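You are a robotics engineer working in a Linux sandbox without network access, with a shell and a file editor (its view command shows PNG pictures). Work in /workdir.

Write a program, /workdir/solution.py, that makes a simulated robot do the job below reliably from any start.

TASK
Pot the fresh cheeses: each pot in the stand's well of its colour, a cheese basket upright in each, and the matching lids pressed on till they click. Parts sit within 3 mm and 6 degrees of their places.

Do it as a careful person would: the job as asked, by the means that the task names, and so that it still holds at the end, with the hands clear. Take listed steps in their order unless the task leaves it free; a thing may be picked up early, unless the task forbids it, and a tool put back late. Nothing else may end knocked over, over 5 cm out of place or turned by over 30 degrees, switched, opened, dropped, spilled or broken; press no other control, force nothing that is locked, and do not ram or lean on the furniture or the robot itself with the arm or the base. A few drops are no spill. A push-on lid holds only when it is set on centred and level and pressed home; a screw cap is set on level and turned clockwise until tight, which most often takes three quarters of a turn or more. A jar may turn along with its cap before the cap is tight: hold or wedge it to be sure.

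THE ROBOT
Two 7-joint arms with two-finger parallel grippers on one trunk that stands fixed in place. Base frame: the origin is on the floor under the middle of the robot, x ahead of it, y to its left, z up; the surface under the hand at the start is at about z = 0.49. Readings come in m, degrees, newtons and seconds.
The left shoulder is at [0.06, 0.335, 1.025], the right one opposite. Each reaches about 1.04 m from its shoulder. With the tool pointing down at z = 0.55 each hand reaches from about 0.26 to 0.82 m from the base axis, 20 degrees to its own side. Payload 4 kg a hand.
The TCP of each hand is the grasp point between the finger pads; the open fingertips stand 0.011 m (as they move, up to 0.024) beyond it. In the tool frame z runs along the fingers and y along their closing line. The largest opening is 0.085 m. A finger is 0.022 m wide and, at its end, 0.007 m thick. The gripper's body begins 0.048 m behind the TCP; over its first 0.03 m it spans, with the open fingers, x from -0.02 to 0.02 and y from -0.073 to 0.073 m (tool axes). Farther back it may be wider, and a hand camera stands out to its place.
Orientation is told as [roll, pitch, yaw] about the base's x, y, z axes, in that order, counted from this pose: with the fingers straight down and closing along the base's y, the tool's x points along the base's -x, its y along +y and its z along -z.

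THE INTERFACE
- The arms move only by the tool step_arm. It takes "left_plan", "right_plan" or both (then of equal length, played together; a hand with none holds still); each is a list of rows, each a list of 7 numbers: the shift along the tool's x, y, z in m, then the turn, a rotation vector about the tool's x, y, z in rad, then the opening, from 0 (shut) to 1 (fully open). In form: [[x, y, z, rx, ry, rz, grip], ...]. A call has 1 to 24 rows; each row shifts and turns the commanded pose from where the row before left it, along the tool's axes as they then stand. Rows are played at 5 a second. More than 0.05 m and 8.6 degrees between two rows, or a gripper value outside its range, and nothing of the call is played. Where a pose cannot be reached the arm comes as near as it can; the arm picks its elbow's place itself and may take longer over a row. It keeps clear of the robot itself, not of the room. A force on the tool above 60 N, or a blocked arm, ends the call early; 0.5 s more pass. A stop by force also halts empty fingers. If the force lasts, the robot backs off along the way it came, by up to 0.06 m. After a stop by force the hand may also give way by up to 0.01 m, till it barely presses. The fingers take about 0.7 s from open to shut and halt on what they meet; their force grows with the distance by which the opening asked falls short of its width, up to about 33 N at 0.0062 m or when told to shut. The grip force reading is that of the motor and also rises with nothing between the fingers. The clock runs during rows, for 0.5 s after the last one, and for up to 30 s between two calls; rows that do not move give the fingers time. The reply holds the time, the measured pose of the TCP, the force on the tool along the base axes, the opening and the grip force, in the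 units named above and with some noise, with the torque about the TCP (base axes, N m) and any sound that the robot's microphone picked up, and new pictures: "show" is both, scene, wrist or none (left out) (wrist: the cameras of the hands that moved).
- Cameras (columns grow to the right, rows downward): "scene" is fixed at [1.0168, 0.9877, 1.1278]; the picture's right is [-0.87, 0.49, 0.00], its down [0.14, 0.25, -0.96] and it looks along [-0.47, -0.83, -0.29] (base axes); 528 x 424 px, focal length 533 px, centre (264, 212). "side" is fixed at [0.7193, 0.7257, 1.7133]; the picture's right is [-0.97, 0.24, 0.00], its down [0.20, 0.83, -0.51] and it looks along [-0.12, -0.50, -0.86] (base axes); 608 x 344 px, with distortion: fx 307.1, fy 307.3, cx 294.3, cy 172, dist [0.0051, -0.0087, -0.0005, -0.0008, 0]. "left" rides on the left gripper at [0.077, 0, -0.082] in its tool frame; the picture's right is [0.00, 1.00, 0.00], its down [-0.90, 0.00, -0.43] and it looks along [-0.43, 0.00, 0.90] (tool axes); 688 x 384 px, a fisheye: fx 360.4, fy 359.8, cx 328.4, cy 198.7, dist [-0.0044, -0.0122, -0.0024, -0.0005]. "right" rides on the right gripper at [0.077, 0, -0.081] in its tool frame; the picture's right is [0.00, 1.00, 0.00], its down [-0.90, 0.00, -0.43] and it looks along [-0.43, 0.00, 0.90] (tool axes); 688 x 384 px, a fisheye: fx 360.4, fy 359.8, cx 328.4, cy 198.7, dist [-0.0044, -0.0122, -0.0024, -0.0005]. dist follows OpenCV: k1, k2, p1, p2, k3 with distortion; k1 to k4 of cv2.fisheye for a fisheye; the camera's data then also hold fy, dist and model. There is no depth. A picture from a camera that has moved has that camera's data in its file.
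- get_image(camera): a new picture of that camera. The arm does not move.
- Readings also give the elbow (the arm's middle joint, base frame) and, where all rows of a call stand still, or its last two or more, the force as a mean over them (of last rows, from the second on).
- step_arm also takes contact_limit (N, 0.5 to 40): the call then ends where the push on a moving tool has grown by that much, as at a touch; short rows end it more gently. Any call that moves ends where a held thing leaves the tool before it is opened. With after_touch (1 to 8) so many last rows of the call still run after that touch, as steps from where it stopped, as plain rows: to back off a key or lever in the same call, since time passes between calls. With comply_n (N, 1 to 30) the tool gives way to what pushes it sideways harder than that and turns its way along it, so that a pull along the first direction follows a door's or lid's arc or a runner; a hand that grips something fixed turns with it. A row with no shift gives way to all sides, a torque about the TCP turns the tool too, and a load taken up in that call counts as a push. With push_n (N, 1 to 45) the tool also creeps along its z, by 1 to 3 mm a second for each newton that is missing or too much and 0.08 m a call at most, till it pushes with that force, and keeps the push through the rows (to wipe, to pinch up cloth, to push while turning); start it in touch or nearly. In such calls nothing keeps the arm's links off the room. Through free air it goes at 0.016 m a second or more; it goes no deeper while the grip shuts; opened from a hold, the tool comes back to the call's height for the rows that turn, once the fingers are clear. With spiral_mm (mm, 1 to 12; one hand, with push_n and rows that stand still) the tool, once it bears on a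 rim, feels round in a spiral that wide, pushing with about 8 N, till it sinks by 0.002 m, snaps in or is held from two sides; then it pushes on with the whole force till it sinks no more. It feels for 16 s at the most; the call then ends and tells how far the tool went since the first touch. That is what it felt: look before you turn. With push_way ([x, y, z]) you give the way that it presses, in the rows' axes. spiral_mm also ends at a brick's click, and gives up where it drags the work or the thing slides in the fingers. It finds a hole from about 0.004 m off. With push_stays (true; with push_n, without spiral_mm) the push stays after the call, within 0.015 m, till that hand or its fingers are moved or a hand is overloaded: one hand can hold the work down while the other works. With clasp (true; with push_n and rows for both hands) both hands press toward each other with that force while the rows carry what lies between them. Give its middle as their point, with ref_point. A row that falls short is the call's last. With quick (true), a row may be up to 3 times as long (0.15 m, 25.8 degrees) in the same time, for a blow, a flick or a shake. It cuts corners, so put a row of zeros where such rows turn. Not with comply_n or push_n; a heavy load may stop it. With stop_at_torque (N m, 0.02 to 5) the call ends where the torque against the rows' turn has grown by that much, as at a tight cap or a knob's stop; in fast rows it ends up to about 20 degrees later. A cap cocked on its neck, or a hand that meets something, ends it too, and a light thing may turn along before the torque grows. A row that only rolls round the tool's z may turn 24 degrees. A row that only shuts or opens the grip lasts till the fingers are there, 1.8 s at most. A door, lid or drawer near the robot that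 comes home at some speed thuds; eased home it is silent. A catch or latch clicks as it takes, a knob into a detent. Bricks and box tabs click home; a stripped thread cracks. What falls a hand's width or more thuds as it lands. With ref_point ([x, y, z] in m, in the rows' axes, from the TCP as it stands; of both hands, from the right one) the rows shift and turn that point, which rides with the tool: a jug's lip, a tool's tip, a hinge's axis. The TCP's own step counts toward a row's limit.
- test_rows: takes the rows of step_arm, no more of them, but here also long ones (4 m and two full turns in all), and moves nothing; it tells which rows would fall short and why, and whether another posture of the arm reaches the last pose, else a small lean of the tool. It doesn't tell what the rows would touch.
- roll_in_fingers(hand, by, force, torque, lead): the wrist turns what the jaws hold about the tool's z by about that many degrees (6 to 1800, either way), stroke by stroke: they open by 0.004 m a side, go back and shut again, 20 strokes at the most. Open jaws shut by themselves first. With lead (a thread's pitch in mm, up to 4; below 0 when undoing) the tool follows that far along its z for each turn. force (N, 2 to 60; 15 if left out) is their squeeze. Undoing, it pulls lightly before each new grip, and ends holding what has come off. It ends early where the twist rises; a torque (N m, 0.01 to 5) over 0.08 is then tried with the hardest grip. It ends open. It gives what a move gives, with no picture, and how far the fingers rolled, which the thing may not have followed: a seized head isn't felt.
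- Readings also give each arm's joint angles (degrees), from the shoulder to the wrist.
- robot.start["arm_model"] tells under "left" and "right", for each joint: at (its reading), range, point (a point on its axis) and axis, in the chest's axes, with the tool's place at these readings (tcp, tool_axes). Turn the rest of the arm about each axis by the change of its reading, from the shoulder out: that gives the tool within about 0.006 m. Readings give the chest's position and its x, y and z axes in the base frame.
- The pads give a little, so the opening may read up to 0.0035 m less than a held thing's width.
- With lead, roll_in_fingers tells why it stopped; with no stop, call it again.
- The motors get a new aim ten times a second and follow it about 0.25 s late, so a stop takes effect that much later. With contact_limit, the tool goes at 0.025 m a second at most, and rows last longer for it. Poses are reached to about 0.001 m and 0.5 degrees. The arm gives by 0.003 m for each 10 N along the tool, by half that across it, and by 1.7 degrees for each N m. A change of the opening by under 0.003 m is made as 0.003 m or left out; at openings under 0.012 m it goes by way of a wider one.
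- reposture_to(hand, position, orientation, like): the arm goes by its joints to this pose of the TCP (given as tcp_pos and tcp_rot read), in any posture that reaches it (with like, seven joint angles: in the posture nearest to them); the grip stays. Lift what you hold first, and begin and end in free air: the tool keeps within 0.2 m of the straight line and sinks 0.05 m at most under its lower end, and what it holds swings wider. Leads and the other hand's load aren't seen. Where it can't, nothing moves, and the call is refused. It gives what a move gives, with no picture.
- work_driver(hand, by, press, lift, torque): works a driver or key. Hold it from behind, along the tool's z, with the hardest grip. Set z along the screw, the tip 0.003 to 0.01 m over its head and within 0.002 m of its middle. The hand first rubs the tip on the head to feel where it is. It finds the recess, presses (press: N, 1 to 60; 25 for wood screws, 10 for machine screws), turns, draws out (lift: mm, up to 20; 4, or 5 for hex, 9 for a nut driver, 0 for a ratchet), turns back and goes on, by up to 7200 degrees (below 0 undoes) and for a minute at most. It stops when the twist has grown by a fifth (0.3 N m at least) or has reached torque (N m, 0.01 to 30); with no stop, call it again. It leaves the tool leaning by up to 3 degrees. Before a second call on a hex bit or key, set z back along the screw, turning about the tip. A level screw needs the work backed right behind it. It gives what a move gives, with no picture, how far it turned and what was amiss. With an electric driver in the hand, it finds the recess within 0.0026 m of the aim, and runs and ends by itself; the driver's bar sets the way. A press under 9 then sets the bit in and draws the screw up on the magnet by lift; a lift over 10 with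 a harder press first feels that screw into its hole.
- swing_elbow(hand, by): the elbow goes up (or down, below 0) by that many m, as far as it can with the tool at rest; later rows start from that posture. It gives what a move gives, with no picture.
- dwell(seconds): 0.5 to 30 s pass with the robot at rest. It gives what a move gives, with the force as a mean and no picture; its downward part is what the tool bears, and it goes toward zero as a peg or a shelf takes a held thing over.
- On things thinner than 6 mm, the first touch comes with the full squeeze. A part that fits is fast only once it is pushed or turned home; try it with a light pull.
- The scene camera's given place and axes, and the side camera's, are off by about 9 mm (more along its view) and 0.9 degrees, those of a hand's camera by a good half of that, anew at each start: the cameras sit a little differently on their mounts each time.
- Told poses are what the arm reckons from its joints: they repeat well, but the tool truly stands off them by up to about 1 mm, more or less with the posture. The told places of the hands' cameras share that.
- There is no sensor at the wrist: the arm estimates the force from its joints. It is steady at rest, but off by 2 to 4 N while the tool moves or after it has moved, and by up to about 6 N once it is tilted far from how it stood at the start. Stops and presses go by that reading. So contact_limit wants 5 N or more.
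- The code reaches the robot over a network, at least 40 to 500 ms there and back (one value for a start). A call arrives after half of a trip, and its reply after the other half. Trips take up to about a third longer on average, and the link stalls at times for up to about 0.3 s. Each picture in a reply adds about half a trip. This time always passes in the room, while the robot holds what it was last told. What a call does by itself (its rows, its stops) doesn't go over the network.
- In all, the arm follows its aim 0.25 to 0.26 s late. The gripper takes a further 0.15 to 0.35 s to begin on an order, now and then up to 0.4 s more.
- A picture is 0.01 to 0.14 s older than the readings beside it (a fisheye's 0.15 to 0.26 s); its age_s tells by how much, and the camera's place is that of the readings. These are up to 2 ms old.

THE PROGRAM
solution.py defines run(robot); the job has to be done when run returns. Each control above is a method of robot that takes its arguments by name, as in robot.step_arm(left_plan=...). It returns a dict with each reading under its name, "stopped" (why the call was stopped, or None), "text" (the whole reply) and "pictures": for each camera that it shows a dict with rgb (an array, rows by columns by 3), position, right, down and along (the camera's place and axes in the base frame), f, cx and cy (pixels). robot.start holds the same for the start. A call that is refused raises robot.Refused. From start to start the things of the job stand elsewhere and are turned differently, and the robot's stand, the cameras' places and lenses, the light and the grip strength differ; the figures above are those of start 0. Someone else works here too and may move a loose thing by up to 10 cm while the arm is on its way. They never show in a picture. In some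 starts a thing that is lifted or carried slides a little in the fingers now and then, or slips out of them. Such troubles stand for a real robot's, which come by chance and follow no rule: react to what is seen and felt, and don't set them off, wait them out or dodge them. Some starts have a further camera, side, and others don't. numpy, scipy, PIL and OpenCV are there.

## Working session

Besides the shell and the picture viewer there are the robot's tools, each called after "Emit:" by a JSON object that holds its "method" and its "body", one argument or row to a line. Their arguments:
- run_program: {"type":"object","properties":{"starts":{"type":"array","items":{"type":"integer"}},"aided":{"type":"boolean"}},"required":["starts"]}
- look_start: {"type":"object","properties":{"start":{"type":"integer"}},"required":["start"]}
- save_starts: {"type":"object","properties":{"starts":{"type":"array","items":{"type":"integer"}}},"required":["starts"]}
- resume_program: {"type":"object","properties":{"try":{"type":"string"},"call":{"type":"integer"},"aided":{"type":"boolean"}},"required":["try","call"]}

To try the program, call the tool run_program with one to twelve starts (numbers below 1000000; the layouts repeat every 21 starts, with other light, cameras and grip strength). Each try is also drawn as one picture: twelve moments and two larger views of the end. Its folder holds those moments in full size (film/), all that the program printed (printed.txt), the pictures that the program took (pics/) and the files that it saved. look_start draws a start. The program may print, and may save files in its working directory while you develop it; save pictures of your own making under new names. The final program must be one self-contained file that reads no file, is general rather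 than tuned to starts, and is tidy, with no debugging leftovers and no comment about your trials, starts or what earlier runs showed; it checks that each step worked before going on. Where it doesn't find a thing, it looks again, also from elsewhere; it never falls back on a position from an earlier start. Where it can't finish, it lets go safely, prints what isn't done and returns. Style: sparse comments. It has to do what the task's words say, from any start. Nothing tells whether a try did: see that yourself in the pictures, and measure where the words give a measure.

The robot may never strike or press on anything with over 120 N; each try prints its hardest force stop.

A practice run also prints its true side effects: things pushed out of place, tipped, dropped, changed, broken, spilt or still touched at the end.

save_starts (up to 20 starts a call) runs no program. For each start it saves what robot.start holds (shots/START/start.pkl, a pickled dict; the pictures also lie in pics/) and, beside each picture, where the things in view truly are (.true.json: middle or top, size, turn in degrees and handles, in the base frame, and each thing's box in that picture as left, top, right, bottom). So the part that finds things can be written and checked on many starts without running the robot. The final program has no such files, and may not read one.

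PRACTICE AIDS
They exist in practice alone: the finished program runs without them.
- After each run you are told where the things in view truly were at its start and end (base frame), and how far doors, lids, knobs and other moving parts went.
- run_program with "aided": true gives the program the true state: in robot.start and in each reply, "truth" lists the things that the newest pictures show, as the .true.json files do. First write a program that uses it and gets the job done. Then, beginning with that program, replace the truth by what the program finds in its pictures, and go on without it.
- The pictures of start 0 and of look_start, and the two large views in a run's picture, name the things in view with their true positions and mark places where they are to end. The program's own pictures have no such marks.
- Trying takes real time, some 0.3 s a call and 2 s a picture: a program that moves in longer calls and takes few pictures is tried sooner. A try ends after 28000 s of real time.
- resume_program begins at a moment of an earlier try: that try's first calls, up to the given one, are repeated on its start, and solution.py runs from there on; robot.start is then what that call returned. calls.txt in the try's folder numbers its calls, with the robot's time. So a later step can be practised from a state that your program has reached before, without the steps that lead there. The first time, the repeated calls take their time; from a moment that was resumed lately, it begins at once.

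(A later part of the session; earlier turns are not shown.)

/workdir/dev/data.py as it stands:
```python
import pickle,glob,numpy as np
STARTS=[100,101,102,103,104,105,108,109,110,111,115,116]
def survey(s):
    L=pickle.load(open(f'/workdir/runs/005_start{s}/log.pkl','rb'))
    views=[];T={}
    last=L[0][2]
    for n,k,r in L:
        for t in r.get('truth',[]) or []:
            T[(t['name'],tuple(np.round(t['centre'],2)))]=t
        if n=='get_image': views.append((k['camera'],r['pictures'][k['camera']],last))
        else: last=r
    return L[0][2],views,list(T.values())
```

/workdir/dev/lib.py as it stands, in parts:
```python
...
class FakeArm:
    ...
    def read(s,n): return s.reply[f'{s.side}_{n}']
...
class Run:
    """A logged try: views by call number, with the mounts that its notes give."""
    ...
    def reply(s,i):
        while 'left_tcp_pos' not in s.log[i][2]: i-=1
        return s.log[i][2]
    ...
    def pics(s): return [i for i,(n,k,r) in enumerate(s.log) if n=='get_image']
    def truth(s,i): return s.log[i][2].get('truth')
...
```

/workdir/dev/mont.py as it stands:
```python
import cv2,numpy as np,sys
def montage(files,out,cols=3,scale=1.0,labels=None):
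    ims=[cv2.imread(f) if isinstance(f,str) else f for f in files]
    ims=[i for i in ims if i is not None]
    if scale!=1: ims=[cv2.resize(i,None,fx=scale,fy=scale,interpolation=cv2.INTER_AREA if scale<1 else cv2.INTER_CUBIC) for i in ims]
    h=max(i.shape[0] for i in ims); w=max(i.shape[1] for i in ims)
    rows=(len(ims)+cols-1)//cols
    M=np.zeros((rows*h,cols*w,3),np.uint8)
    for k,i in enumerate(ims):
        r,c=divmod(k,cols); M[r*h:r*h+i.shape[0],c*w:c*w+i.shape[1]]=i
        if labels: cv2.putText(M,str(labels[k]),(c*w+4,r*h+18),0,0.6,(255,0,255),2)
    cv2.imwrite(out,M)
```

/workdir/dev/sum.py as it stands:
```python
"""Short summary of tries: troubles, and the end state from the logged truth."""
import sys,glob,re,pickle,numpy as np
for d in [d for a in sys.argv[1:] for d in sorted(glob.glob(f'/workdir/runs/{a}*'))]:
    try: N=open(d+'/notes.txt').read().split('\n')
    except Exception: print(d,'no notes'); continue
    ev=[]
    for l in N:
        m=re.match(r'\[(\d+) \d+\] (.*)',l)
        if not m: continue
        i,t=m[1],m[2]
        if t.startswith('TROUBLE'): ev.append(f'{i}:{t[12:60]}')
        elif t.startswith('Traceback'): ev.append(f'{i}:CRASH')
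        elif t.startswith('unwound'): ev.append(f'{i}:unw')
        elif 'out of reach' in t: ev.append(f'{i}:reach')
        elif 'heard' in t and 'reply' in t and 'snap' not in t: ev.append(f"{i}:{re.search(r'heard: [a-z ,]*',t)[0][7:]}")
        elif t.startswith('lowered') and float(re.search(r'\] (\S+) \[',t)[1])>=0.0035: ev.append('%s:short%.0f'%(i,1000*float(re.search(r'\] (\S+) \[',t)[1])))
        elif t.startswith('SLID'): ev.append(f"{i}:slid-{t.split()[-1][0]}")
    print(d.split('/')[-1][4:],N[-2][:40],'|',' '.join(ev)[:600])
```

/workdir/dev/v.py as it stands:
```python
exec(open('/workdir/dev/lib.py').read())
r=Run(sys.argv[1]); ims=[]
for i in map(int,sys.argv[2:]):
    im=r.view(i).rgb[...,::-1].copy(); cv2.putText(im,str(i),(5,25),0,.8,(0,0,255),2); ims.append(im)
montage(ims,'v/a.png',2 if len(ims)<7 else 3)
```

Emit:
{"method": "run_program", "body": {
  "starts": [252,257,259,260,261,263,264,265,266,267,269,270],
  "aided": true
}}

```text
start 252: the program ran to its end; ended at 509 s after 336 calls; force stops 0; side effects: none; picture: runs/009_start252/film.png
truly, at the start (base frame, m): pot stand middle [0.61, 0.18, 0.798], turned -90.0 degrees; red cheese pot middle [0.457, 0.245, 0.809], turned 94.0 degrees; cheese basket middle [0.562, 0.424, 0.813], turned -109.0 degrees; blue cheese pot middle [0.545, 0.025, 0.809], turned -90.0 degrees; cheese basket middle [0.558, -0.065, 0.813], turned 93.0 degrees; green cheese pot middle [0.66, 0.025, 0.809], turned -90.0 degrees; cheese basket middle [0.74, -0.178, 0.813], turned 95.0 degrees; yellow cheese pot middle [0.794, 0.322, 0.798], turned 87.0 degrees; cheese basket middle [0.636, 0.357, 0.813], turned -80.0 degrees; red pot lid middle [0.694, -0.071, 0.795], turned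 131.0 degrees; blue pot lid middle [0.729, 0.569, 0.791], turned 140.0 degrees; green pot lid middle [0.451, 0.421, 0.795], turned -30.0 degrees; yellow pot lid middle [0.533, -0.188, 0.795], turned 20.0 degrees; black work board middle [0.6, 0.18, 0.777], turned -90.0 degrees
truly, at the end (base frame, m): pot stand middle [0.61, 0.18, 0.798], turned -90.0 degrees; red cheese pot middle [0.565, 0.227, 0.823], turned 91.0 degrees; cheese basket middle [0.658, 0.132, 0.831], turned 177.0 degrees; blue cheese pot middle [0.565, 0.131, 0.823], turned -149.0 degrees; cheese basket middle [0.566, 0.226, 0.831], turned 18.0 degrees; green cheese pot middle [0.658, 0.227, 0.823], turned -92.0 degrees; cheese basket middle [0.658, 0.227, 0.831], turned 78.0 degrees; yellow cheese pot middle [0.658, 0.132, 0.823], turned 37.0 degrees; cheese basket middle [0.565, 0.13, 0.831], turned -80.0 degrees; red pot lid middle [0.565, 0.227, 0.853], turned 101.0 degrees; blue pot lid middle [0.565, 0.131, 0.853], turned 156.0 degrees; green pot lid middle [0.658, 0.227, 0.853], turned 60.0 degrees; yellow pot lid middle [0.658, 0.132, 0.853], turned 6.0 degrees
All four cheeses are potted.

start 257: the program ran to its end; ended at 589 s after 329 calls; force stops 0; side effects: none; picture: runs/009_start257/film.png
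truly, at the start (base frame, m): pot stand middle [0.61, 0.13, 0.798], turned -90.0 degrees; red cheese pot middle [0.499, 0.288, 0.809], turned -27.0 degrees; cheese basket middle [0.633, 0.496, 0.813], turned 111.0 degrees; blue cheese pot middle [0.521, -0.038, 0.809], turned -1.0 degrees; cheese basket middle [0.473, -0.231, 0.813], turned 87.0 degrees; green cheese pot middle [0.742, -0.016, 0.809], turned -174.0 degrees; cheese basket middle [0.631, -0.12, 0.813], turned -171.0 degrees; yellow cheese pot middle [0.769, 0.31, 0.803], turned 175.0 degrees; cheese basket middle [0.636, 0.349, 0.813], turned 103.0 degrees; red pot lid middle [0.758, -0.153, 0.793], turned 26.0 degrees; blue pot lid middle [0.465, 0.417, 0.795], turned 0.0 degrees; green pot lid middle [0.739, 0.498, 0.792], turned -82.0 degrees; yellow pot lid middle [0.579, -0.246, 0.795], turned 66.0 degrees; black work board middle [0.6, 0.13, 0.777], turned -90.0 degrees
truly, at the end (base frame, m): pot stand middle [0.61, 0.13, 0.798], turned -90.0 degrees; red cheese pot middle [0.565, 0.178, 0.823], turned -28.0 degrees; cheese basket middle [0.657, 0.082, 0.831], turned 111.0 degrees; blue cheese pot middle [0.566, 0.082, 0.823], turned -92.0 degrees; cheese basket middle [0.657, 0.178, 0.831], turned 75.0 degrees; green cheese pot middle [0.657, 0.178, 0.823], turned 128.0 degrees; cheese basket middle [0.565, 0.082, 0.831], turned -175.0 degrees; yellow cheese pot middle [0.657, 0.081, 0.823], turned -20.0 degrees; cheese basket middle [0.566, 0.179, 0.831], turned -14.0 degrees; red pot lid middle [0.565, 0.178, 0.853], turned 100.0 degrees; blue pot lid middle [0.566, 0.082, 0.853], turned 91.0 degrees; green pot lid middle [0.657, 0.178, 0.853], turned 170.0 degrees; yellow pot lid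 middle [0.657, 0.081, 0.853], turned 142.0 degrees
All four cheeses are potted.

start 259: the program ran to its end; ended at 551 s after 339 calls; force stops 0; side effects: none; picture: runs/009_start259/film.png
truly, at the start (base frame, m): pot stand middle [0.61, 0.13, 0.798], turned -90.0 degrees; red cheese pot middle [0.545, 0.285, 0.809], turned -90.0 degrees; cheese basket middle [0.602, 0.366, 0.813], turned 135.0 degrees; blue cheese pot middle [0.539, -0.018, 0.809], turned -81.0 degrees; cheese basket middle [0.545, -0.11, 0.813], turned -90.0 degrees; green cheese pot middle [0.66, -0.025, 0.809], turned -90.0 degrees; cheese basket middle [0.717, -0.101, 0.813], turned -64.0 degrees; yellow cheese pot middle [0.719, 0.338, 0.809], turned -21.0 degrees; cheese basket middle [0.807, 0.162, 0.792], turned 93.0 degrees; red pot lid middle [0.642, -0.18, 0.795], turned 174.0 degrees; blue pot lid middle [0.704, 0.465, 0.795], turned -139.0 degrees; green pot lid middle [0.575, 0.466, 0.795], turned 6.0 degrees; yellow pot lid middle [0.492, -0.209, 0.795], turned 98.0 degrees; black work board middle [0.6, 0.13, 0.777], turned -90.0 degrees
truly, at the end (base frame, m): pot stand middle [0.61, 0.13, 0.798], turned -90.0 degrees; red cheese pot middle [0.564, 0.178, 0.823], turned -180.0 degrees; cheese basket middle [0.565, 0.082, 0.831], turned 45.0 degrees; blue cheese pot middle [0.565, 0.081, 0.823], turned -111.0 degrees; cheese basket middle [0.564, 0.177, 0.831], turned 152.0 degrees; green cheese pot middle [0.657, 0.177, 0.823], turned -166.0 degrees; cheese basket middle [0.657, 0.08, 0.831], turned -34.0 degrees; yellow cheese pot middle [0.657, 0.081, 0.823], turned 170.0 degrees; cheese basket middle [0.657, 0.177, 0.831], turned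 -134.0 degrees; red pot lid middle [0.564, 0.178, 0.853], turned -111.0 degrees; blue pot lid middle [0.565, 0.081, 0.853], turned 176.0 degrees; green pot lid middle [0.657, 0.177, 0.853], turned 7.0 degrees; yellow pot lid middle [0.657, 0.081, 0.853], turned 35.0 degrees
All four cheeses are potted.

start 260: the program ran to its end; ended at 500 s after 314 calls; force stops 0; side effects: none; picture: runs/009_start260/film.png
truly, at the start (base frame, m): pot stand middle [0.66, 0.13, 0.798], turned -90.0 degrees; red cheese pot middle [0.566, 0.283, 0.809], turned -45.0 degrees; cheese basket middle [0.515, 0.44, 0.813], turned -142.0 degrees; blue cheese pot middle [0.595, -0.025, 0.809], turned -90.0 degrees; cheese basket middle [0.613, -0.106, 0.813], turned 73.0 degrees; green cheese pot middle [0.754, -0.028, 0.809], turned -40.0 degrees; cheese basket middle [0.731, -0.114, 0.813], turned -24.0 degrees; yellow cheese pot middle [0.774, 0.281, 0.809], turned 16.0 degrees; cheese basket middle [0.756, 0.357, 0.813], turned -87.0 degrees; red pot lid middle [0.739, -0.214, 0.795], turned -71.0 degrees; blue pot lid middle [0.773, 0.522, 0.791], turned -149.0 degrees; green pot lid middle [0.683, 0.517, 0.793], turned -176.0 degrees; yellow pot lid middle [0.564, -0.277, 0.789], turned -20.0 degrees; black work board middle [0.65, 0.13, 0.777], turned -90.0 degrees
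truly, at the end (base frame, m): pot stand middle [0.66, 0.13, 0.798], turned -90.0 degrees; red cheese pot middle [0.615, 0.178, 0.823], turned -136.0 degrees; cheese basket middle [0.706, 0.178, 0.831], turned -157.0 degrees; blue cheese pot middle [0.615, 0.082, 0.823], turned -119.0 degrees; cheese basket middle [0.615, 0.177, 0.831], turned 59.0 degrees; green cheese pot middle [0.706, 0.177, 0.823], turned -99.0 degrees; cheese basket middle [0.706, 0.081, 0.831], turned 18.0 degrees; yellow cheese pot middle [0.707, 0.081, 0.823], turned 1.0 degrees; cheese basket middle [0.614, 0.082, 0.831], turned -176.0 degrees; red pot lid middle [0.615, 0.178, 0.853], turned -26.0 degrees; blue pot lid middle [0.615, 0.082, 0.853], turned 94.0 degrees; green pot lid middle [0.706, 0.177, 0.853], turned 139.0 degrees; yellow pot lid middle [0.707, 0.081, 0.853], turned -81.0 degrees
All four cheeses are potted.

start 261: the program ran to its end; ended at 644 s after 441 calls; force stops 0; side effects: none; picture: runs/009_start261/film.png
truly, at the start (base frame, m): pot stand middle [0.66, 0.13, 0.798], turned -90.0 degrees; red cheese pot middle [0.52, 0.316, 0.809], turned -136.0 degrees; cheese basket middle [0.507, 0.444, 0.813], turned -161.0 degrees; blue cheese pot middle [0.595, -0.025, 0.809], turned -90.0 degrees; cheese basket middle [0.595, -0.11, 0.813], turned -90.0 degrees; green cheese pot middle [0.71, -0.025, 0.809], turned -90.0 degrees; cheese basket middle [0.669, -0.219, 0.813], turned 47.0 degrees; yellow cheese pot middle [0.71, 0.285, 0.809], turned -90.0 degrees; cheese basket middle [0.79, 0.252, 0.813], turned 170.0 degrees; red pot lid middle [0.758, -0.23, 0.795], turned 146.0 degrees; blue pot lid middle [0.683, 0.485, 0.795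], turned -89.0 degrees; green pot lid middle [0.59, 0.458, 0.795], turned 180.0 degrees; yellow pot lid middle [0.563, -0.28, 0.788], turned 17.0 degrees; black work board middle [0.65, 0.13, 0.777], turned -90.0 degrees
truly, at the end (base frame, m): pot stand middle [0.662, 0.129, 0.798], turned -90.0 degrees; red cheese pot middle [0.616, 0.177, 0.823], turned -104.0 degrees; cheese basket middle [0.71, 0.175, 0.831], turned -160.0 degrees; blue cheese pot middle [0.617, 0.081, 0.823], turned 136.0 degrees; cheese basket middle [0.617, 0.177, 0.831], turned -137.0 degrees; green cheese pot middle [0.709, 0.176, 0.823], turned -136.0 degrees; cheese basket middle [0.709, 0.08, 0.831], turned 123.0 degrees; yellow cheese pot middle [0.708, 0.08, 0.823], turned -105.0 degrees; cheese basket middle [0.617, 0.08, 0.831], turned 80.0 degrees; red pot lid middle [0.616, 0.177, 0.853], turned -138.0 degrees; blue pot lid middle [0.617, 0.081, 0.853], turned -59.0 degrees; green pot lid middle [0.709, 0.176, 0.853], turned 180.0 degrees; yellow pot lid middle [0.708, 0.08, 0.853], turned -42.0 degrees
Not done: the red lid has not clicked

start 263: the program ran to its end; ended at 570 s after 375 calls; force stops 0; side effects: none; picture: runs/009_start263/film.png
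truly, at the start (base frame, m): pot stand middle [0.573, 0.14, 0.798], turned -85.0 degrees; red cheese pot middle [0.473, 0.311, 0.809], turned -69.0 degrees; cheese basket middle [0.607, 0.434, 0.813], turned -14.0 degrees; blue cheese pot middle [0.535, -0.099, 0.809], turned -80.0 degrees; cheese basket middle [0.549, -0.28, 0.799], turned -107.0 degrees; green cheese pot middle [0.798, 0.181, 0.797], turned 69.0 degrees; cheese basket middle [0.617, -0.109, 0.813], turned 45.0 degrees; yellow cheese pot middle [0.74, 0.321, 0.809], turned -111.0 degrees; cheese basket middle [0.614, 0.339, 0.813], turned 51.0 degrees; red pot lid middle [0.72, -0.196, 0.795], turned 146.0 degrees; blue pot lid middle [0.7, 0.442, 0.795], turned -38.0 degrees; green pot lid middle [0.44, 0.433, 0.791], turned -48.0 degrees; yellow pot lid middle [0.536, -0.18, 0.795], turned 79.0 degrees; black work board middle [0.601, 0.126, 0.777], turned -91.0 degrees
truly, at the end (base frame, m): pot stand middle [0.573, 0.14, 0.798], turned -85.0 degrees; red cheese pot middle [0.525, 0.184, 0.823], turned -67.0 degrees; cheese basket middle [0.525, 0.184, 0.831], turned -11.0 degrees; blue cheese pot middle [0.532, 0.088, 0.823], turned -123.0 degrees; cheese basket middle [0.615, 0.192, 0.831], turned 7.0 degrees; green cheese pot middle [0.616, 0.192, 0.823], turned 161.0 degrees; cheese basket middle [0.623, 0.096, 0.831], turned 52.0 degrees; yellow cheese pot middle [0.623, 0.096, 0.823], turned 115.0 degrees; cheese basket middle [0.533, 0.088, 0.831], turned -37.0 degrees; red pot lid middle [0.525, 0.184, 0.853], turned -154.0 degrees; blue pot lid middle [0.532, 0.088, 0.853], turned -6.0 degrees; green pot lid middle [0.616, 0.192, 0.853], turned -66.0 degrees; yellow pot lid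 middle [0.623, 0.096, 0.853], turned 109.0 degrees
All four cheeses are potted.

start 264: the program ran to its end; ended at 748 s after 404 calls; force stops 0; side effects: none; picture: runs/009_start264/film.png
truly, at the start (base frame, m): pot stand middle [0.61, 0.23, 0.798], turned -90.0 degrees; red cheese pot middle [0.452, 0.382, 0.809], turned -138.0 degrees; cheese basket middle [0.504, 0.559, 0.813], turned 86.0 degrees; blue cheese pot middle [0.545, 0.075, 0.809], turned -90.0 degrees; cheese basket middle [0.484, -0.107, 0.813], turned 25.0 degrees; green cheese pot middle [0.793, 0.17, 0.797], turned -70.0 degrees; cheese basket middle [0.734, -0.082, 0.813], turned -147.0 degrees; yellow cheese pot middle [0.612, 0.385, 0.809], turned 54.0 degrees; cheese basket middle [0.747, 0.401, 0.813], turned -88.0 degrees; red pot lid middle [0.612, -0.067, 0.795], turned -179.0 degrees; blue pot lid middle [0.671, 0.608, 0.795], turned 124.0 degrees; green pot lid middle [0.462, 0.481, 0.795], turned -64.0 degrees; yellow pot lid middle [0.597, -0.17, 0.79], turned 56.0 degrees; black work board middle [0.6, 0.23, 0.777], turned -90.0 degrees
truly, at the end (base frame, m): pot stand middle [0.61, 0.23, 0.798], turned -90.0 degrees; red cheese pot middle [0.348, 0.381, 0.795], turned -31.0 degrees; cheese basket middle [0.656, 0.277, 0.831], turned -39.0 degrees; blue cheese pot middle [0.565, 0.182, 0.823], turned -180.0 degrees; cheese basket middle [0.484, -0.107, 0.813], turned 25.0 degrees; green cheese pot middle [0.657, 0.278, 0.823], turned 6.0 degrees; cheese basket middle [0.658, 0.182, 0.831], turned -100.0 degrees; yellow cheese pot middle [0.657, 0.182, 0.823], turned 111.0 degrees; cheese basket middle [0.565, 0.181, 0.831], turned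 -172.0 degrees; red pot lid middle [0.612, -0.067, 0.795], turned -179.0 degrees; blue pot lid middle [0.565, 0.182, 0.853], turned 64.0 degrees; green pot lid middle [0.657, 0.278, 0.853], turned -158.0 degrees; yellow pot lid middle [0.657, 0.182, 0.853], turned 16.0 degrees; black work board middle [0.6, 0.23, 0.777], turned -90.0 degrees
Not done: no pot at the red well; no basket at the red well; no lid at the red well

start 265: the program ran to its end; ended at 702 s after 486 calls; force stops 0; side effects: none; picture: runs/009_start265/film.png
truly, at the start (base frame, m): pot stand middle [0.66, 0.23, 0.798], turned -90.0 degrees; red cheese pot middle [0.544, 0.382, 0.809], turned 1.0 degrees; cheese basket middle [0.624, 0.558, 0.813], turned 8.0 degrees; blue cheese pot middle [0.595, 0.075, 0.809], turned -90.0 degrees; cheese basket middle [0.595, -0.01, 0.813], turned -90.0 degrees; green cheese pot middle [0.797, 0.074, 0.809], turned -92.0 degrees; cheese basket middle [0.71, -0.01, 0.813], turned -90.0 degrees; yellow cheese pot middle [0.672, 0.387, 0.809], turned -106.0 degrees; cheese basket middle [0.752, 0.462, 0.813], turned -174.0 degrees; red pot lid middle [0.726, -0.079, 0.795], turned -91.0 degrees; blue pot lid middle [0.78, 0.613, 0.791], turned 34.0 degrees; green pot lid middle [0.488, 0.501, 0.792], turned 120.0 degrees; yellow pot lid middle [0.611, -0.131, 0.795], turned 19.0 degrees; black work board middle [0.65, 0.23, 0.777], turned -90.0 degrees
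truly, at the end (base frame, m): pot stand middle [0.662, 0.229, 0.798], turned -90.0 degrees; red cheese pot middle [0.617, 0.277, 0.823], turned 1.0 degrees; cheese basket middle [0.71, 0.277, 0.831], turned -65.0 degrees; blue cheese pot middle [0.617, 0.181, 0.823], turned -133.0 degrees; cheese basket middle [0.617, 0.276, 0.831], turned -90.0 degrees; green cheese pot middle [0.709, 0.277, 0.823], turned -120.0 degrees; cheese basket middle [0.617, 0.18, 0.831], turned -166.0 degrees; yellow cheese pot middle [0.707, 0.181, 0.823], turned 47.0 degrees; cheese basket middle [0.707, 0.18, 0.831], turned -57.0 degrees; red pot lid middle [0.617, 0.277, 0.853], turned -136.0 degrees; blue pot lid middle [0.617, 0.181, 0.853], turned -80.0 degrees; green pot lid middle [0.709, 0.277, 0.853], turned -178.0 degrees; yellow pot lid middle [0.707, 0.181, 0.853], turned -167.0 degrees
Not done: the yellow lid has not clicked

start 266: the program ran to its end; ended at 702 s after 342 calls; force stops 0; side effects: none; picture: runs/009_start266/film.png
truly, at the start (base frame, m): pot stand middle [0.66, 0.18, 0.798], turned -90.0 degrees; red cheese pot middle [0.512, 0.294, 0.809], turned -23.0 degrees; cheese basket middle [0.595, 0.42, 0.813], turned -90.0 degrees; blue cheese pot middle [0.595, 0.025, 0.809], turned -90.0 degrees; cheese basket middle [0.605, -0.051, 0.813], turned 38.0 degrees; green cheese pot middle [0.699, 0.04, 0.809], turned -88.0 degrees; cheese basket middle [0.719, -0.11, 0.813], turned 123.0 degrees; yellow cheese pot middle [0.694, 0.348, 0.809], turned 87.0 degrees; cheese basket middle [0.86, 0.398, 0.792], turned -93.0 degrees; red pot lid middle [0.739, -0.214, 0.791], turned -108.0 degrees; blue pot lid middle [0.651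, 0.551, 0.795], turned -111.0 degrees; green pot lid middle [0.489, 0.502, 0.792], turned -98.0 degrees; yellow pot lid middle [0.643, -0.219, 0.79], turned 63.0 degrees; black work board middle [0.65, 0.18, 0.777], turned -90.0 degrees
truly, at the end (base frame, m): pot stand middle [0.66, 0.18, 0.798], turned -90.0 degrees; red cheese pot middle [0.616, 0.227, 0.823], turned -114.0 degrees; cheese basket middle [0.616, 0.227, 0.831], turned 178.0 degrees; blue cheese pot middle [0.615, 0.131, 0.823], turned -121.0 degrees; cheese basket middle [0.615, 0.131, 0.831], turned 36.0 degrees; green cheese pot middle [0.707, 0.228, 0.823], turned -134.0 degrees; cheese basket middle [0.707, 0.131, 0.831], turned 152.0 degrees; yellow cheese pot middle [0.707, 0.131, 0.823], turned 27.0 degrees; cheese basket middle [0.707, 0.227, 0.831], turned -95.0 degrees; red pot lid middle [0.616, 0.227, 0.853], turned -1.0 degrees; blue pot lid middle [0.615, 0.131, 0.853], turned -80.0 degrees; green pot lid middle [0.707, 0.228, 0.853], turned 127.0 degrees; yellow pot lid middle [0.707, 0.131, 0.853], turned 19.0 degrees
All four cheeses are potted.

start 267: the program ran to its end; ended at 592 s after 311 calls; force stops 0; side effects: none; picture: runs/009_start267/film.png
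truly, at the start (base frame, m): pot stand middle [0.61, 0.18, 0.798], turned -90.0 degrees; red cheese pot middle [0.505, 0.344, 0.809], turned 151.0 degrees; cheese basket middle [0.475, 0.464, 0.813], turned 94.0 degrees; blue cheese pot middle [0.532, 0.013, 0.809], turned 75.0 degrees; cheese basket middle [0.551, -0.076, 0.813], turned 153.0 degrees; green cheese pot middle [0.71, 0.024, 0.809], turned -89.0 degrees; cheese basket middle [0.722, -0.104, 0.813], turned -179.0 degrees; yellow cheese pot middle [0.77, 0.213, 0.803], turned -58.0 degrees; cheese basket middle [0.654, 0.32, 0.813], turned -165.0 degrees; red pot lid middle [0.731, -0.177, 0.795], turned 93.0 degrees; blue pot lid middle [0.67, 0.57, 0.792], turned 179.0 degrees; green pot lid middle [0.746, 0.505, 0.795], turned 85.0 degrees; yellow pot lid middle [0.509, -0.171, 0.795], turned -37.0 degrees; black work board middle [0.6, 0.18, 0.777], turned -90.0 degrees
truly, at the end (base frame, m): pot stand middle [0.61, 0.18, 0.798], turned -90.0 degrees; red cheese pot middle [0.565, 0.228, 0.823], turned -119.0 degrees; cheese basket middle [0.657, 0.227, 0.831], turned 94.0 degrees; blue cheese pot middle [0.565, 0.132, 0.823], turned 107.0 degrees; cheese basket middle [0.565, 0.228, 0.831], turned 154.0 degrees; green cheese pot middle [0.657, 0.227, 0.823], turned -151.0 degrees; cheese basket middle [0.657, 0.132, 0.831], turned -178.0 degrees; yellow cheese pot middle [0.657, 0.131, 0.823], turned 97.0 degrees; cheese basket middle [0.565, 0.132, 0.831], turned -166.0 degrees; red pot lid middle [0.565, 0.228, 0.853], turned -161.0 degrees; blue pot lid middle [0.565, 0.132, 0.853], turned 12.0 degrees; green pot lid middle [0.657, 0.227, 0.853], turned -5.0 degrees; yellow pot lid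 middle [0.657, 0.131, 0.853], turned -36.0 degrees
All four cheeses are potted.

start 269: the program ran to its end; ended at 527 s after 330 calls; force stops 0; side effects: none; picture: runs/009_start269/film.png
truly, at the start (base frame, m): pot stand middle [0.66, 0.13, 0.798], turned -90.0 degrees; red cheese pot middle [0.501, 0.235, 0.809], turned -155.0 degrees; cheese basket middle [0.6, 0.355, 0.813], turned 124.0 degrees; blue cheese pot middle [0.581, -0.025, 0.809], turned 159.0 degrees; cheese basket middle [0.616, -0.124, 0.813], turned 8.0 degrees; green cheese pot middle [0.773, -0.027, 0.809], turned -107.0 degrees; cheese basket middle [0.737, -0.125, 0.813], turned 41.0 degrees; yellow cheese pot middle [0.714, 0.343, 0.809], turned -152.0 degrees; cheese basket middle [0.859, 0.362, 0.792], turned 89.0 degrees; red pot lid middle [0.716, -0.262, 0.792], turned 28.0 degrees; blue pot lid middle [0.701, 0.492, 0.795], turned 85.0 degrees; green pot lid middle [0.795, 0.467, 0.795], turned 45.0 degrees; yellow pot lid middle [0.534, -0.184, 0.795], turned -79.0 degrees; black work board middle [0.65, 0.13, 0.777], turned -90.0 degrees
truly, at the end (base frame, m): pot stand middle [0.66, 0.13, 0.798], turned -90.0 degrees; red cheese pot middle [0.615, 0.178, 0.823], turned -154.0 degrees; cheese basket middle [0.616, 0.083, 0.831], turned 119.0 degrees; blue cheese pot middle [0.615, 0.082, 0.823], turned 148.0 degrees; cheese basket middle [0.616, 0.178, 0.831], turned -42.0 degrees; green cheese pot middle [0.707, 0.179, 0.823], turned -169.0 degrees; cheese basket middle [0.707, 0.081, 0.831], turned 92.0 degrees; yellow cheese pot middle [0.707, 0.081, 0.823], turned 147.0 degrees; cheese basket middle [0.707, 0.18, 0.831], turned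 -126.0 degrees; red pot lid middle [0.615, 0.178, 0.853], turned 137.0 degrees; blue pot lid middle [0.615, 0.082, 0.853], turned 56.0 degrees; green pot lid middle [0.707, 0.179, 0.853], turned -76.0 degrees; yellow pot lid middle [0.707, 0.081, 0.853], turned 26.0 degrees
All four cheeses are potted.

start 270: the program ran to its end; ended at 653 s after 404 calls; force stops 0; side effects: none; picture: runs/009_start270/film.png
truly, at the start (base frame, m): pot stand middle [0.66, 0.13, 0.798], turned -90.0 degrees; red cheese pot middle [0.458, 0.25, 0.797], turned 71.0 degrees; cheese basket middle [0.636, 0.379, 0.813], turned 179.0 degrees; blue cheese pot middle [0.595, -0.025, 0.809], turned -90.0 degrees; cheese basket middle [0.596, -0.314, 0.792], turned 1.0 degrees; green cheese pot middle [0.819, -0.02, 0.803], turned -19.0 degrees; cheese basket middle [0.703, -0.174, 0.813], turned 162.0 degrees; yellow cheese pot middle [0.71, 0.285, 0.809], turned -90.0 degrees; cheese basket middle [0.78, 0.349, 0.813], turned 98.0 degrees; red pot lid middle [0.789, -0.13, 0.795], turned -5.0 degrees; blue pot lid middle [0.532, 0.364, 0.795], turned -162.0 degrees; green pot lid middle [0.756, 0.487, 0.795], turned 58.0 degrees; yellow pot lid middle [0.57, -0.18, 0.795], turned -1.0 degrees; black work board middle [0.65, 0.13, 0.777], turned -90.0 degrees
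truly, at the end (base frame, m): pot stand middle [0.661, 0.13, 0.798], turned -90.0 degrees; red cheese pot middle [0.616, 0.178, 0.823], turned -138.0 degrees; cheese basket middle [0.616, 0.177, 0.831], turned 97.0 degrees; blue cheese pot middle [0.615, 0.081, 0.823], turned -178.0 degrees; cheese basket middle [0.708, 0.176, 0.831], turned -139.0 degrees; green cheese pot middle [0.707, 0.177, 0.823], turned 147.0 degrees; cheese basket middle [0.705, 0.082, 0.831], turned -126.0 degrees; yellow cheese pot middle [0.706, 0.081, 0.823], turned -107.0 degrees; cheese basket middle [0.616, 0.081, 0.831], turned 18.0 degrees; red pot lid middle [0.616, 0.178, 0.853], turned 25.0 degrees; blue pot lid middle [0.615, 0.081, 0.853], turned -168.0 degrees; green pot lid middle [0.707, 0.177, 0.853], turned 44.0 degrees; yellow pot lid middle [0.706, 0.081, 0.853], turned 75.0 degrees
All four cheeses are potted.
```

```bash
cd /workdir; python3 dev/sum.py 009
```

```text
start252 [336 509] real 1009 cpu 48 | 119:slid-p 130:unw 209:slid-b 211:slid-b 294:thing new lies next to the blue lid
start257 [329 588] real 1082 cpu 48 | 124:basket is not where it was 261:thing new lies next to the yellow lid
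start259 [339 550] real 1044 cpu 49 | 269:thing new lies next to the blue lid
start260 [314 500] real 952 cpu 49 | 108:basket is not where it was 245:thing new lies next to the blue lid
start261 [441 644] real 1283 cpu 57 | 233:short4 255:red lid did not click 274:red lid did not click 310:red lid did not click 329:red lid did not click 365:red lid did not click 384:red lid did not click
start263 [375 570] real 1080 cpu 52 | 134:slid-p 199:basket is not where it was 209:thing new lies next to the basket 244:thud 244:left arm was stopped: stopped in row 9 (left han
start264 [404 748] real 1243 cpu 55 | 45:slid-p 47:slid-p 83:slid-p 118:left arm was stopped: stopped in row 5 (left han 162:unw 172:unw 203:basket is not where it was 241:slid-b 245:slid-b 262:thud 262:left arm was stopped: stopped in row 5 (left han 278:left arm was stopped: stopped in row 5 (left han 376:unw
start265 [486 702] real 1440 cpu 63 | 46:slid-p 84:slid-p 106:slid-p 109:slid-p 154:basket is not where it was 236:short5 241:short5 276:short5 281:short4 303:yellow lid did not click 322:yellow lid did not click 358:yellow lid did not click 377:yellow lid did not click 413:yellow lid did not click 432:yellow lid did not click
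start266 [342 701] real 1256 cpu 49 | 224:short6 229:short4 297:unw
start267 [311 592] real 1075 cpu 47 | 265:thing new lies next to the blue lid 287:slid-l
start269 [330 527] real 1047 cpu 48 | 185:slid-b 250:slid-l
start270 [404 653] real 1233 cpu 55 | 74:thing new lies next to the green pot 120:thing new lies next to the red pot 184:basket is not where it was 236:thud 236:right arm was stopped: stopped in row 24 (right  259:slid-b 379:short6
```

```bash
cd /workdir; awk -F'[[ ]' '$2>=226 && $2<=256' runs/009_start261/notes.txt | cut -c1-210; echo; awk -F'[[ ]' '$2>=268 && $2<=303' runs/009_start265/notes.txt | cut -c1-210
```

```text
[226 337] around red lid [-0.0009 -0.0003  0.015 ] [ 0.1771  0.0017 -0.9842] [ 0.0006  0.     -0.0004] [0.012  0.0012 0.0022] 0.8564
[228 340] put red lid [0.6147 0.178  0.852 ] [0. 0. 1.] 0.9363 red well
[230 344] load red lid [-0.0001  0.0002  0.0006] [ 0.0052 -0.0001  0.001 ] 0.8615 0.0584 [-0.0009 -0.      0.015 ] [ 0.1771  0.     -0.9842]
[230 344] stand [ 0.0013 -0.0006  0.    ] 0.7618 235.0000
[232 346] load red lid [0.     0.0003 0.0005] [ 0.0101 -0.0001  0.002 ] 0.8278 0.0584 [-0.0009 -0.      0.015 ] [ 0.1771  0.     -0.9842]
[232 346] near 0.7208 194.0000
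[233 348]    reply ['heard: snap', "stopped in row 5 (right hand): the force on the tool changed by as much as was asked; the commanded pose now lies on the row's line, as far along as t"]
[233 348] lowered [-0.0006  0.0004 -0.    ] 0.0042 [-1.1, -1.3, -1.4] True heard: snap
[234 348] load red lid [ 0.0001  0.0004 -0.0002] [0.0074 0.0016 0.0015] 0.7956 0.0584 [-0.0009 -0.      0.015 ] [ 0.1771  0.     -0.9842]
[237 351] load red lid [-0.0001  0.0005  0.0005] [ 0.0277 -0.0007  0.0057] 0.8250 0.0584 [-0.0009 -0.      0.015 ] [ 0.1771  0.     -0.9842]
[237 351] near 0.7594 196.0000
[238 353] lowered [ 0.0003  0.0005 -0.    ] 0.0006 [0.0, -2.1, 2.6] False 
[239 353] load red lid [0.0004 0.0003 0.0002] [0.0071 0.0013 0.0014] 0.8104 0.0584 [-0.0009 -0.      0.015 ] [ 0.1771  0.     -0.9842]
[242 356] stand [-0.0007  0.0007  0.    ] 0.7903 273.0000
[242 356] seated red lid [ 0.0004 -0.0001  0.    ] 0.8624 32 free [ 0.0002 -0.0003 -0.0006] 0.8795 0.8861
[246 366] stand [-0.0003 -0.0001  0.    ] 0.7823 225.0000
[246 366] seated red lid [ 0.0005 -0.0002  0.    ] 0.8845 32 free [ 0.0008 -0.0002  0.0005] 1.3841 0.8848
[251 372] press red lid 20 [-0.0001 -0.0003  0.0006] [-4.2, 1.7, 18.3]  None
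[252 374] press red lid 32 [-0.     -0.0004  0.0004] [-8.1, 4.0, 33.1]  None
[253 376] press red lid 45 [ 0.0004 -0.0005  0.0004] [-11.9, 3.7, 47.5]  None
[255 378] TROUBLE the red lid did not click

[269 391] around yellow lid [-0.      0.0004  0.0157] [ 0.1736 -0.0017 -0.9848] [ 0.0002  0.     -0.0005] [0.0164 0.0004 0.003 ] 0.8943
[271 394] put yellow lid [0.7059 0.182  0.8531] [0. 0. 1.] 0.2066 yellow well
[273 397] load yellow lid [-0.0001  0.0001  0.0009] [0.0078 0.0007 0.0015] 0.8156 0.0592 [-0.      0.      0.0157] [ 0.1736 -0.     -0.9848]
[273 397] stand [ 0.0017 -0.0001  0.    ] 0.6813 175.0000
[275 399] load yellow lid [0.0002 0.     0.0006] [-0.0026 -0.0004 -0.0005] 0.7576 0.0592 [-0.      0.      0.0157] [ 0.1736 -0.     -0.9848]
[275 399] near 0.5720 107.0000
[276 402]    reply ["stopped in row 5 (left hand): the force on the tool changed by as much as was asked; the commanded pose now lies on the row's line, as far along as th"]
[276 402] lowered [ 0.0003  0.0011 -0.    ] 0.0049 [-0.4, 1.1, -0.7] True 
[277 402] load yellow lid [ 0.     -0.0002  0.0009] [-0.0268 -0.0013 -0.0048] 0.7385 0.0592 [-0.      0.      0.0157] [ 0.1736 -0.     -0.9848]
[280 404] load yellow lid [-0.0001  0.0001  0.0008] [-0.024  -0.0007 -0.0043] 0.7962 0.0592 [-0.      0.      0.0157] [ 0.1736 -0.     -0.9848]
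[280 404] near 0.6140 109.0000
[281 406]    reply ['heard: snap', "stopped in row 5 (left hand): the force on the tool changed by as much as was asked; the commanded pose now lies on the row's line, as far along as th"]
[281 406] lowered [ 0.0003 -0.0004 -0.    ] 0.0038 [-0.3, 0.6, -3.2] True heard: snap
[282 406] load yellow lid [-0.0001  0.0004  0.0005] [-0.0188 -0.0004 -0.0034] 0.7164 0.0585 [-0.      0.      0.0157] [ 0.1736 -0.     -0.9848]
[283 408] put yellow lid [0.7076 0.1825 0.8531] [0. 0. 1.] 0.2066 yellow well
[285 412] load yellow lid [-0.0005  0.0001  0.0007] [-0.0208 -0.0009 -0.0038] 0.6942 0.0585 [-0.      0.      0.0157] [ 0.1736 -0.     -0.9848]
[285 412] stand [-0.0021  0.0008  0.    ] 0.6638 195.0000
[287 414] load yellow lid [-0.001   0.0003  0.0011] [-0.0083 -0.0003 -0.0016] 0.7964 0.0585 [-0.      0.      0.0157] [ 0.1736 -0.     -0.9848]
[287 414] near 0.7833 126.0000
[288 416] lowered [ 0.0001 -0.0002 -0.    ] 0.0008 [-0.6, 0.0, 2.5] False 
[289 416] load yellow lid [-0.0001  0.0002  0.0003] [-0.0279 -0.0005 -0.005 ] 0.7988 0.0585 [-0.      0.      0.0157] [ 0.1736 -0.     -0.9848]
[292 420] stand [0.0005 0.0001 0.    ] 0.7447 258.0000
[292 420] seated yellow lid [-0.0006 -0.0002  0.    ] 0.8852 31 free [-0.0007 -0.0001 -0.0001] 0.8552 0.8831
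[294 422] stand [-0.0005  0.0001  0.    ] 0.7712 279.0000
[294 422] seated yellow lid [-0.0005 -0.0004  0.    ] 0.8466 33 free [ 0.0002 -0.0002  0.0012] 1.2006 0.8648
[299 429] press yellow lid 20 [ 0.0015 -0.0008 -0.0016] [-4.9, 0.4, 19.5]  None
[300 431] press yellow lid 32 [ 0.0016 -0.0008 -0.0018] [-7.3, 1.1, 32.2]  None
[301 433] press yellow lid 45 [ 0.0018 -0.0008 -0.0019] [-11.8, 2.4, 44.9]  None
[303 436] TROUBLE the yellow lid did not click
```

```bash
cd /workdir; awk -F'[[ ]' '$2>=105 && $2<=178' runs/009_start264/notes.txt | cut -c1-200 | head -50
```

```text
[105 211] lowered [ 0.0005  0.0002 -0.    ] 0.0016 [-1.8, 2.3, 5.2] False 
[106 211] load green pot [0.0008 0.0005 0.0009] [ 0.0037 -0.0126 -0.0036] 0.6935 0.0576 [ 0.0116 -0.      0.0138] [-0.7079 -0.     -0.7063]
[109 215] confirm green pot [0.0005 0.     0.    ] 0.7920 107
[109 215] pick red pot 0.6115
[112 224] confirm red pot [-0.0005 -0.0001  0.    ] 0.9265 85
[114 226] confirm red pot [-0.0002 -0.0004  0.    ] 0.9020 89
[116 229] around red pot [0.0001 0.0004 0.0189] [-0.0017  0.0017 -1.    ] [ 0.0003  0.0001 -0.0008] [0.014  0.0008 0.0001] 0.8359
[118 232]    reply ['stopped in row 5 (left hand): the held thing left the tool; the commanded pose is now the measured one']
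[118 232] TROUBLE the left arm was stopped: stopped in row 5 (left hand): the held thing left the tool; the commanded pose is now the measured one
[126 246] stand [0.0007 0.     0.    ] 0.9093 628.0000
[126 246] seated blue pot [0.0001 0.0005 0.    ] 0.9446 58 free [0.0001 0.0003 0.0001] 0.7519 0.9472
[126 246] seated yellow pot [0. 0. 0.] 0.0000 0 free [0. 0. 0.] 0.0001 0.0000
[126 246] update blue lid 0.8599 64
[126 246] update green lid 0.8933 188
[126 246] update basket 0.7605 172
[126 246] update basket 0.9164 163
[126 246] try red [0.3503 0.3834 0.8004] red pot [0.3472 0.382  0.7924] [-0.0033  0.0077 -1.    ] 0.8188 207
[126 246] pick green pot 0.2403
[128 252] confirm green pot [0.0006 0.0013 0.    ] 0.8974 85
[130 254] confirm green pot [-0.0003 -0.0002  0.    ] 0.8741 91
[132 257] around green pot [ 0.0004 -0.      0.0193] [ 0.0052  0.0105 -0.9999] [ 0.0007  0.     -0.0009] [0.0138 0.0007 0.0002] 0.8751
[134 261] put green pot [0.656  0.2788 0.8214] [0. 0. 1.] 0.2037 green well
[136 265] load green pot [-0.0007 -0.0003 -0.0003] [0.0024 0.0143 0.0002] 0.8962 0.0571 [ 0.0004 -0.      0.0193] [ 0.0052  0.     -1.    ]
[136 265] stand [-0.0004 -0.0003  0.    ] 0.8520 240.0000
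[138 268] load green pot [-0.0005  0.0001 -0.0001] [-0.0028  0.0072 -0.    ] 0.7731 0.0571 [ 0.0004 -0.      0.0193] [ 0.0052  0.     -1.    ]
[138 268] near 0.7986 243.0000
[139 270] lowered [ 0.0002  0.0009 -0.    ] 0.0005 [-0.6, -0.2, 3.8] False 
[140 270] load green pot [ 0.0007 -0.0002 -0.0007] [-0.0159  0.0142 -0.0001] 0.8688 0.0571 [ 0.0004 -0.      0.0193] [ 0.0052  0.     -1.    ]
[143 274] stand [0.     0.0006 0.    ] 0.8454 306.0000
[143 274] seated green pot [ 0.0004 -0.      0.    ] 0.9256 52 free [ 0.0004 -0.0002  0.0014] 0.7926 0.9400
[143 274] pick red pot inf
[160 305] stand [ 0.0007 -0.0003  0.    ] 0.8971 2534.0000
[160 305] seated blue pot [-0.0001  0.0005  0.    ] 0.9585 184 free [-0.0001  0.0003 -0.0001] 0.4460 0.9592
[160 305] seated yellow pot [ 0.0004 -0.0004  0.    ] 0.9482 292 free [ 0.0005 -0.0006 -0.0002] 0.4420 0.9409
[160 305] seated green pot [0.0003 0.0005 0.    ] 0.9415 265 free [0.0001 0.0004 0.    ] 0.5274 0.9388
[160 305] update blue lid 0.9024 250
[160 305] update red lid 0.9073 207
[160 305] update yellow lid 0.7961 188
[160 305] update green lid 0.8787 96
[160 305] update basket 0.8986 223
[160 305] update basket 0.9450 270
[160 305] update basket 0.9688 130
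[160 305] update basket 0.8951 164
[160 305] update red pot 0.8352 79
[160 305] pick red pot inf
[162 313] unwound right [-25.1, 12.0, -4.4, 85.8, 1.0, 82.3, 20.7]
[172 337] unwound left [-27.5, 12.1, -7.1, 85.8, 1.3, 82.4, 20.2]
```

```bash
cd /workdir; cat > /tmp/t.py <<'EOF'
exec(open('/workdir/dev/lib.py').read())
r=Run('009_start264')
for i in range(115,127):
    T=[t for t in r.truth(i) or [] if t['name']=='red cheese pot']
    print(i,r.log[i][0],r.log[i][2].get('time_s'),T and (T[0]['centre'],T[0]['tilt']),r.reply(i)['left_tcp_pos'],r.reply(i)['left_grip_width'])
print([i for i in r.pics() if 110<i<130])
EOF
python3 /tmp/t.py; python3 dev/v.py 009_start264 116 122 124 126
```

```text
115 step_arm 228.9 ([0.452, 0.382, 0.809], 0) [0.4523, 0.3821, 0.8263] 0.0785
116 get_image None ([0.452, 0.382, 0.809], 0) [0.4523, 0.3821, 0.8263] 0.0785
117 step_arm 230.9 ([0.453, 0.382, 0.809], 0) [0.4523, 0.3821, 0.8264] 0.0569
118 step_arm 232.5 ([0.365, 0.368, 0.799], 170) [0.4519, 0.383, 0.9372] 0.0444
119 step_arm 233.9 ([0.348, 0.381, 0.795], 180) [0.4519, 0.383, 0.9368] 0.0604
120 step_arm 235.3 ([0.348, 0.381, 0.795], 180) [0.4521, 0.3826, 0.9874] 0.0604
121 step_arm 239.5 ([0.348, 0.381, 0.795], 180) [0.5024, 0.3834, 0.9915] 0.0852
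122 get_image None ([0.348, 0.381, 0.795], 180) [0.5024, 0.3834, 0.9915] 0.0852
123 step_arm 243.2 ([0.348, 0.381, 0.795], 180) [0.4318, 0.4107, 0.9952] 0.0852
124 get_image None ([0.348, 0.381, 0.795], 180) [0.4318, 0.4107, 0.9952] 0.0852
125 step_arm 246.3 ([0.348, 0.381, 0.795], 180) [0.4528, 0.3329, 0.9914] 0.0852
126 get_image None ([0.348, 0.381, 0.795], 180) [0.4528, 0.3329, 0.9914] 0.0852
[112, 114, 116, 122, 124, 126, 128]
```

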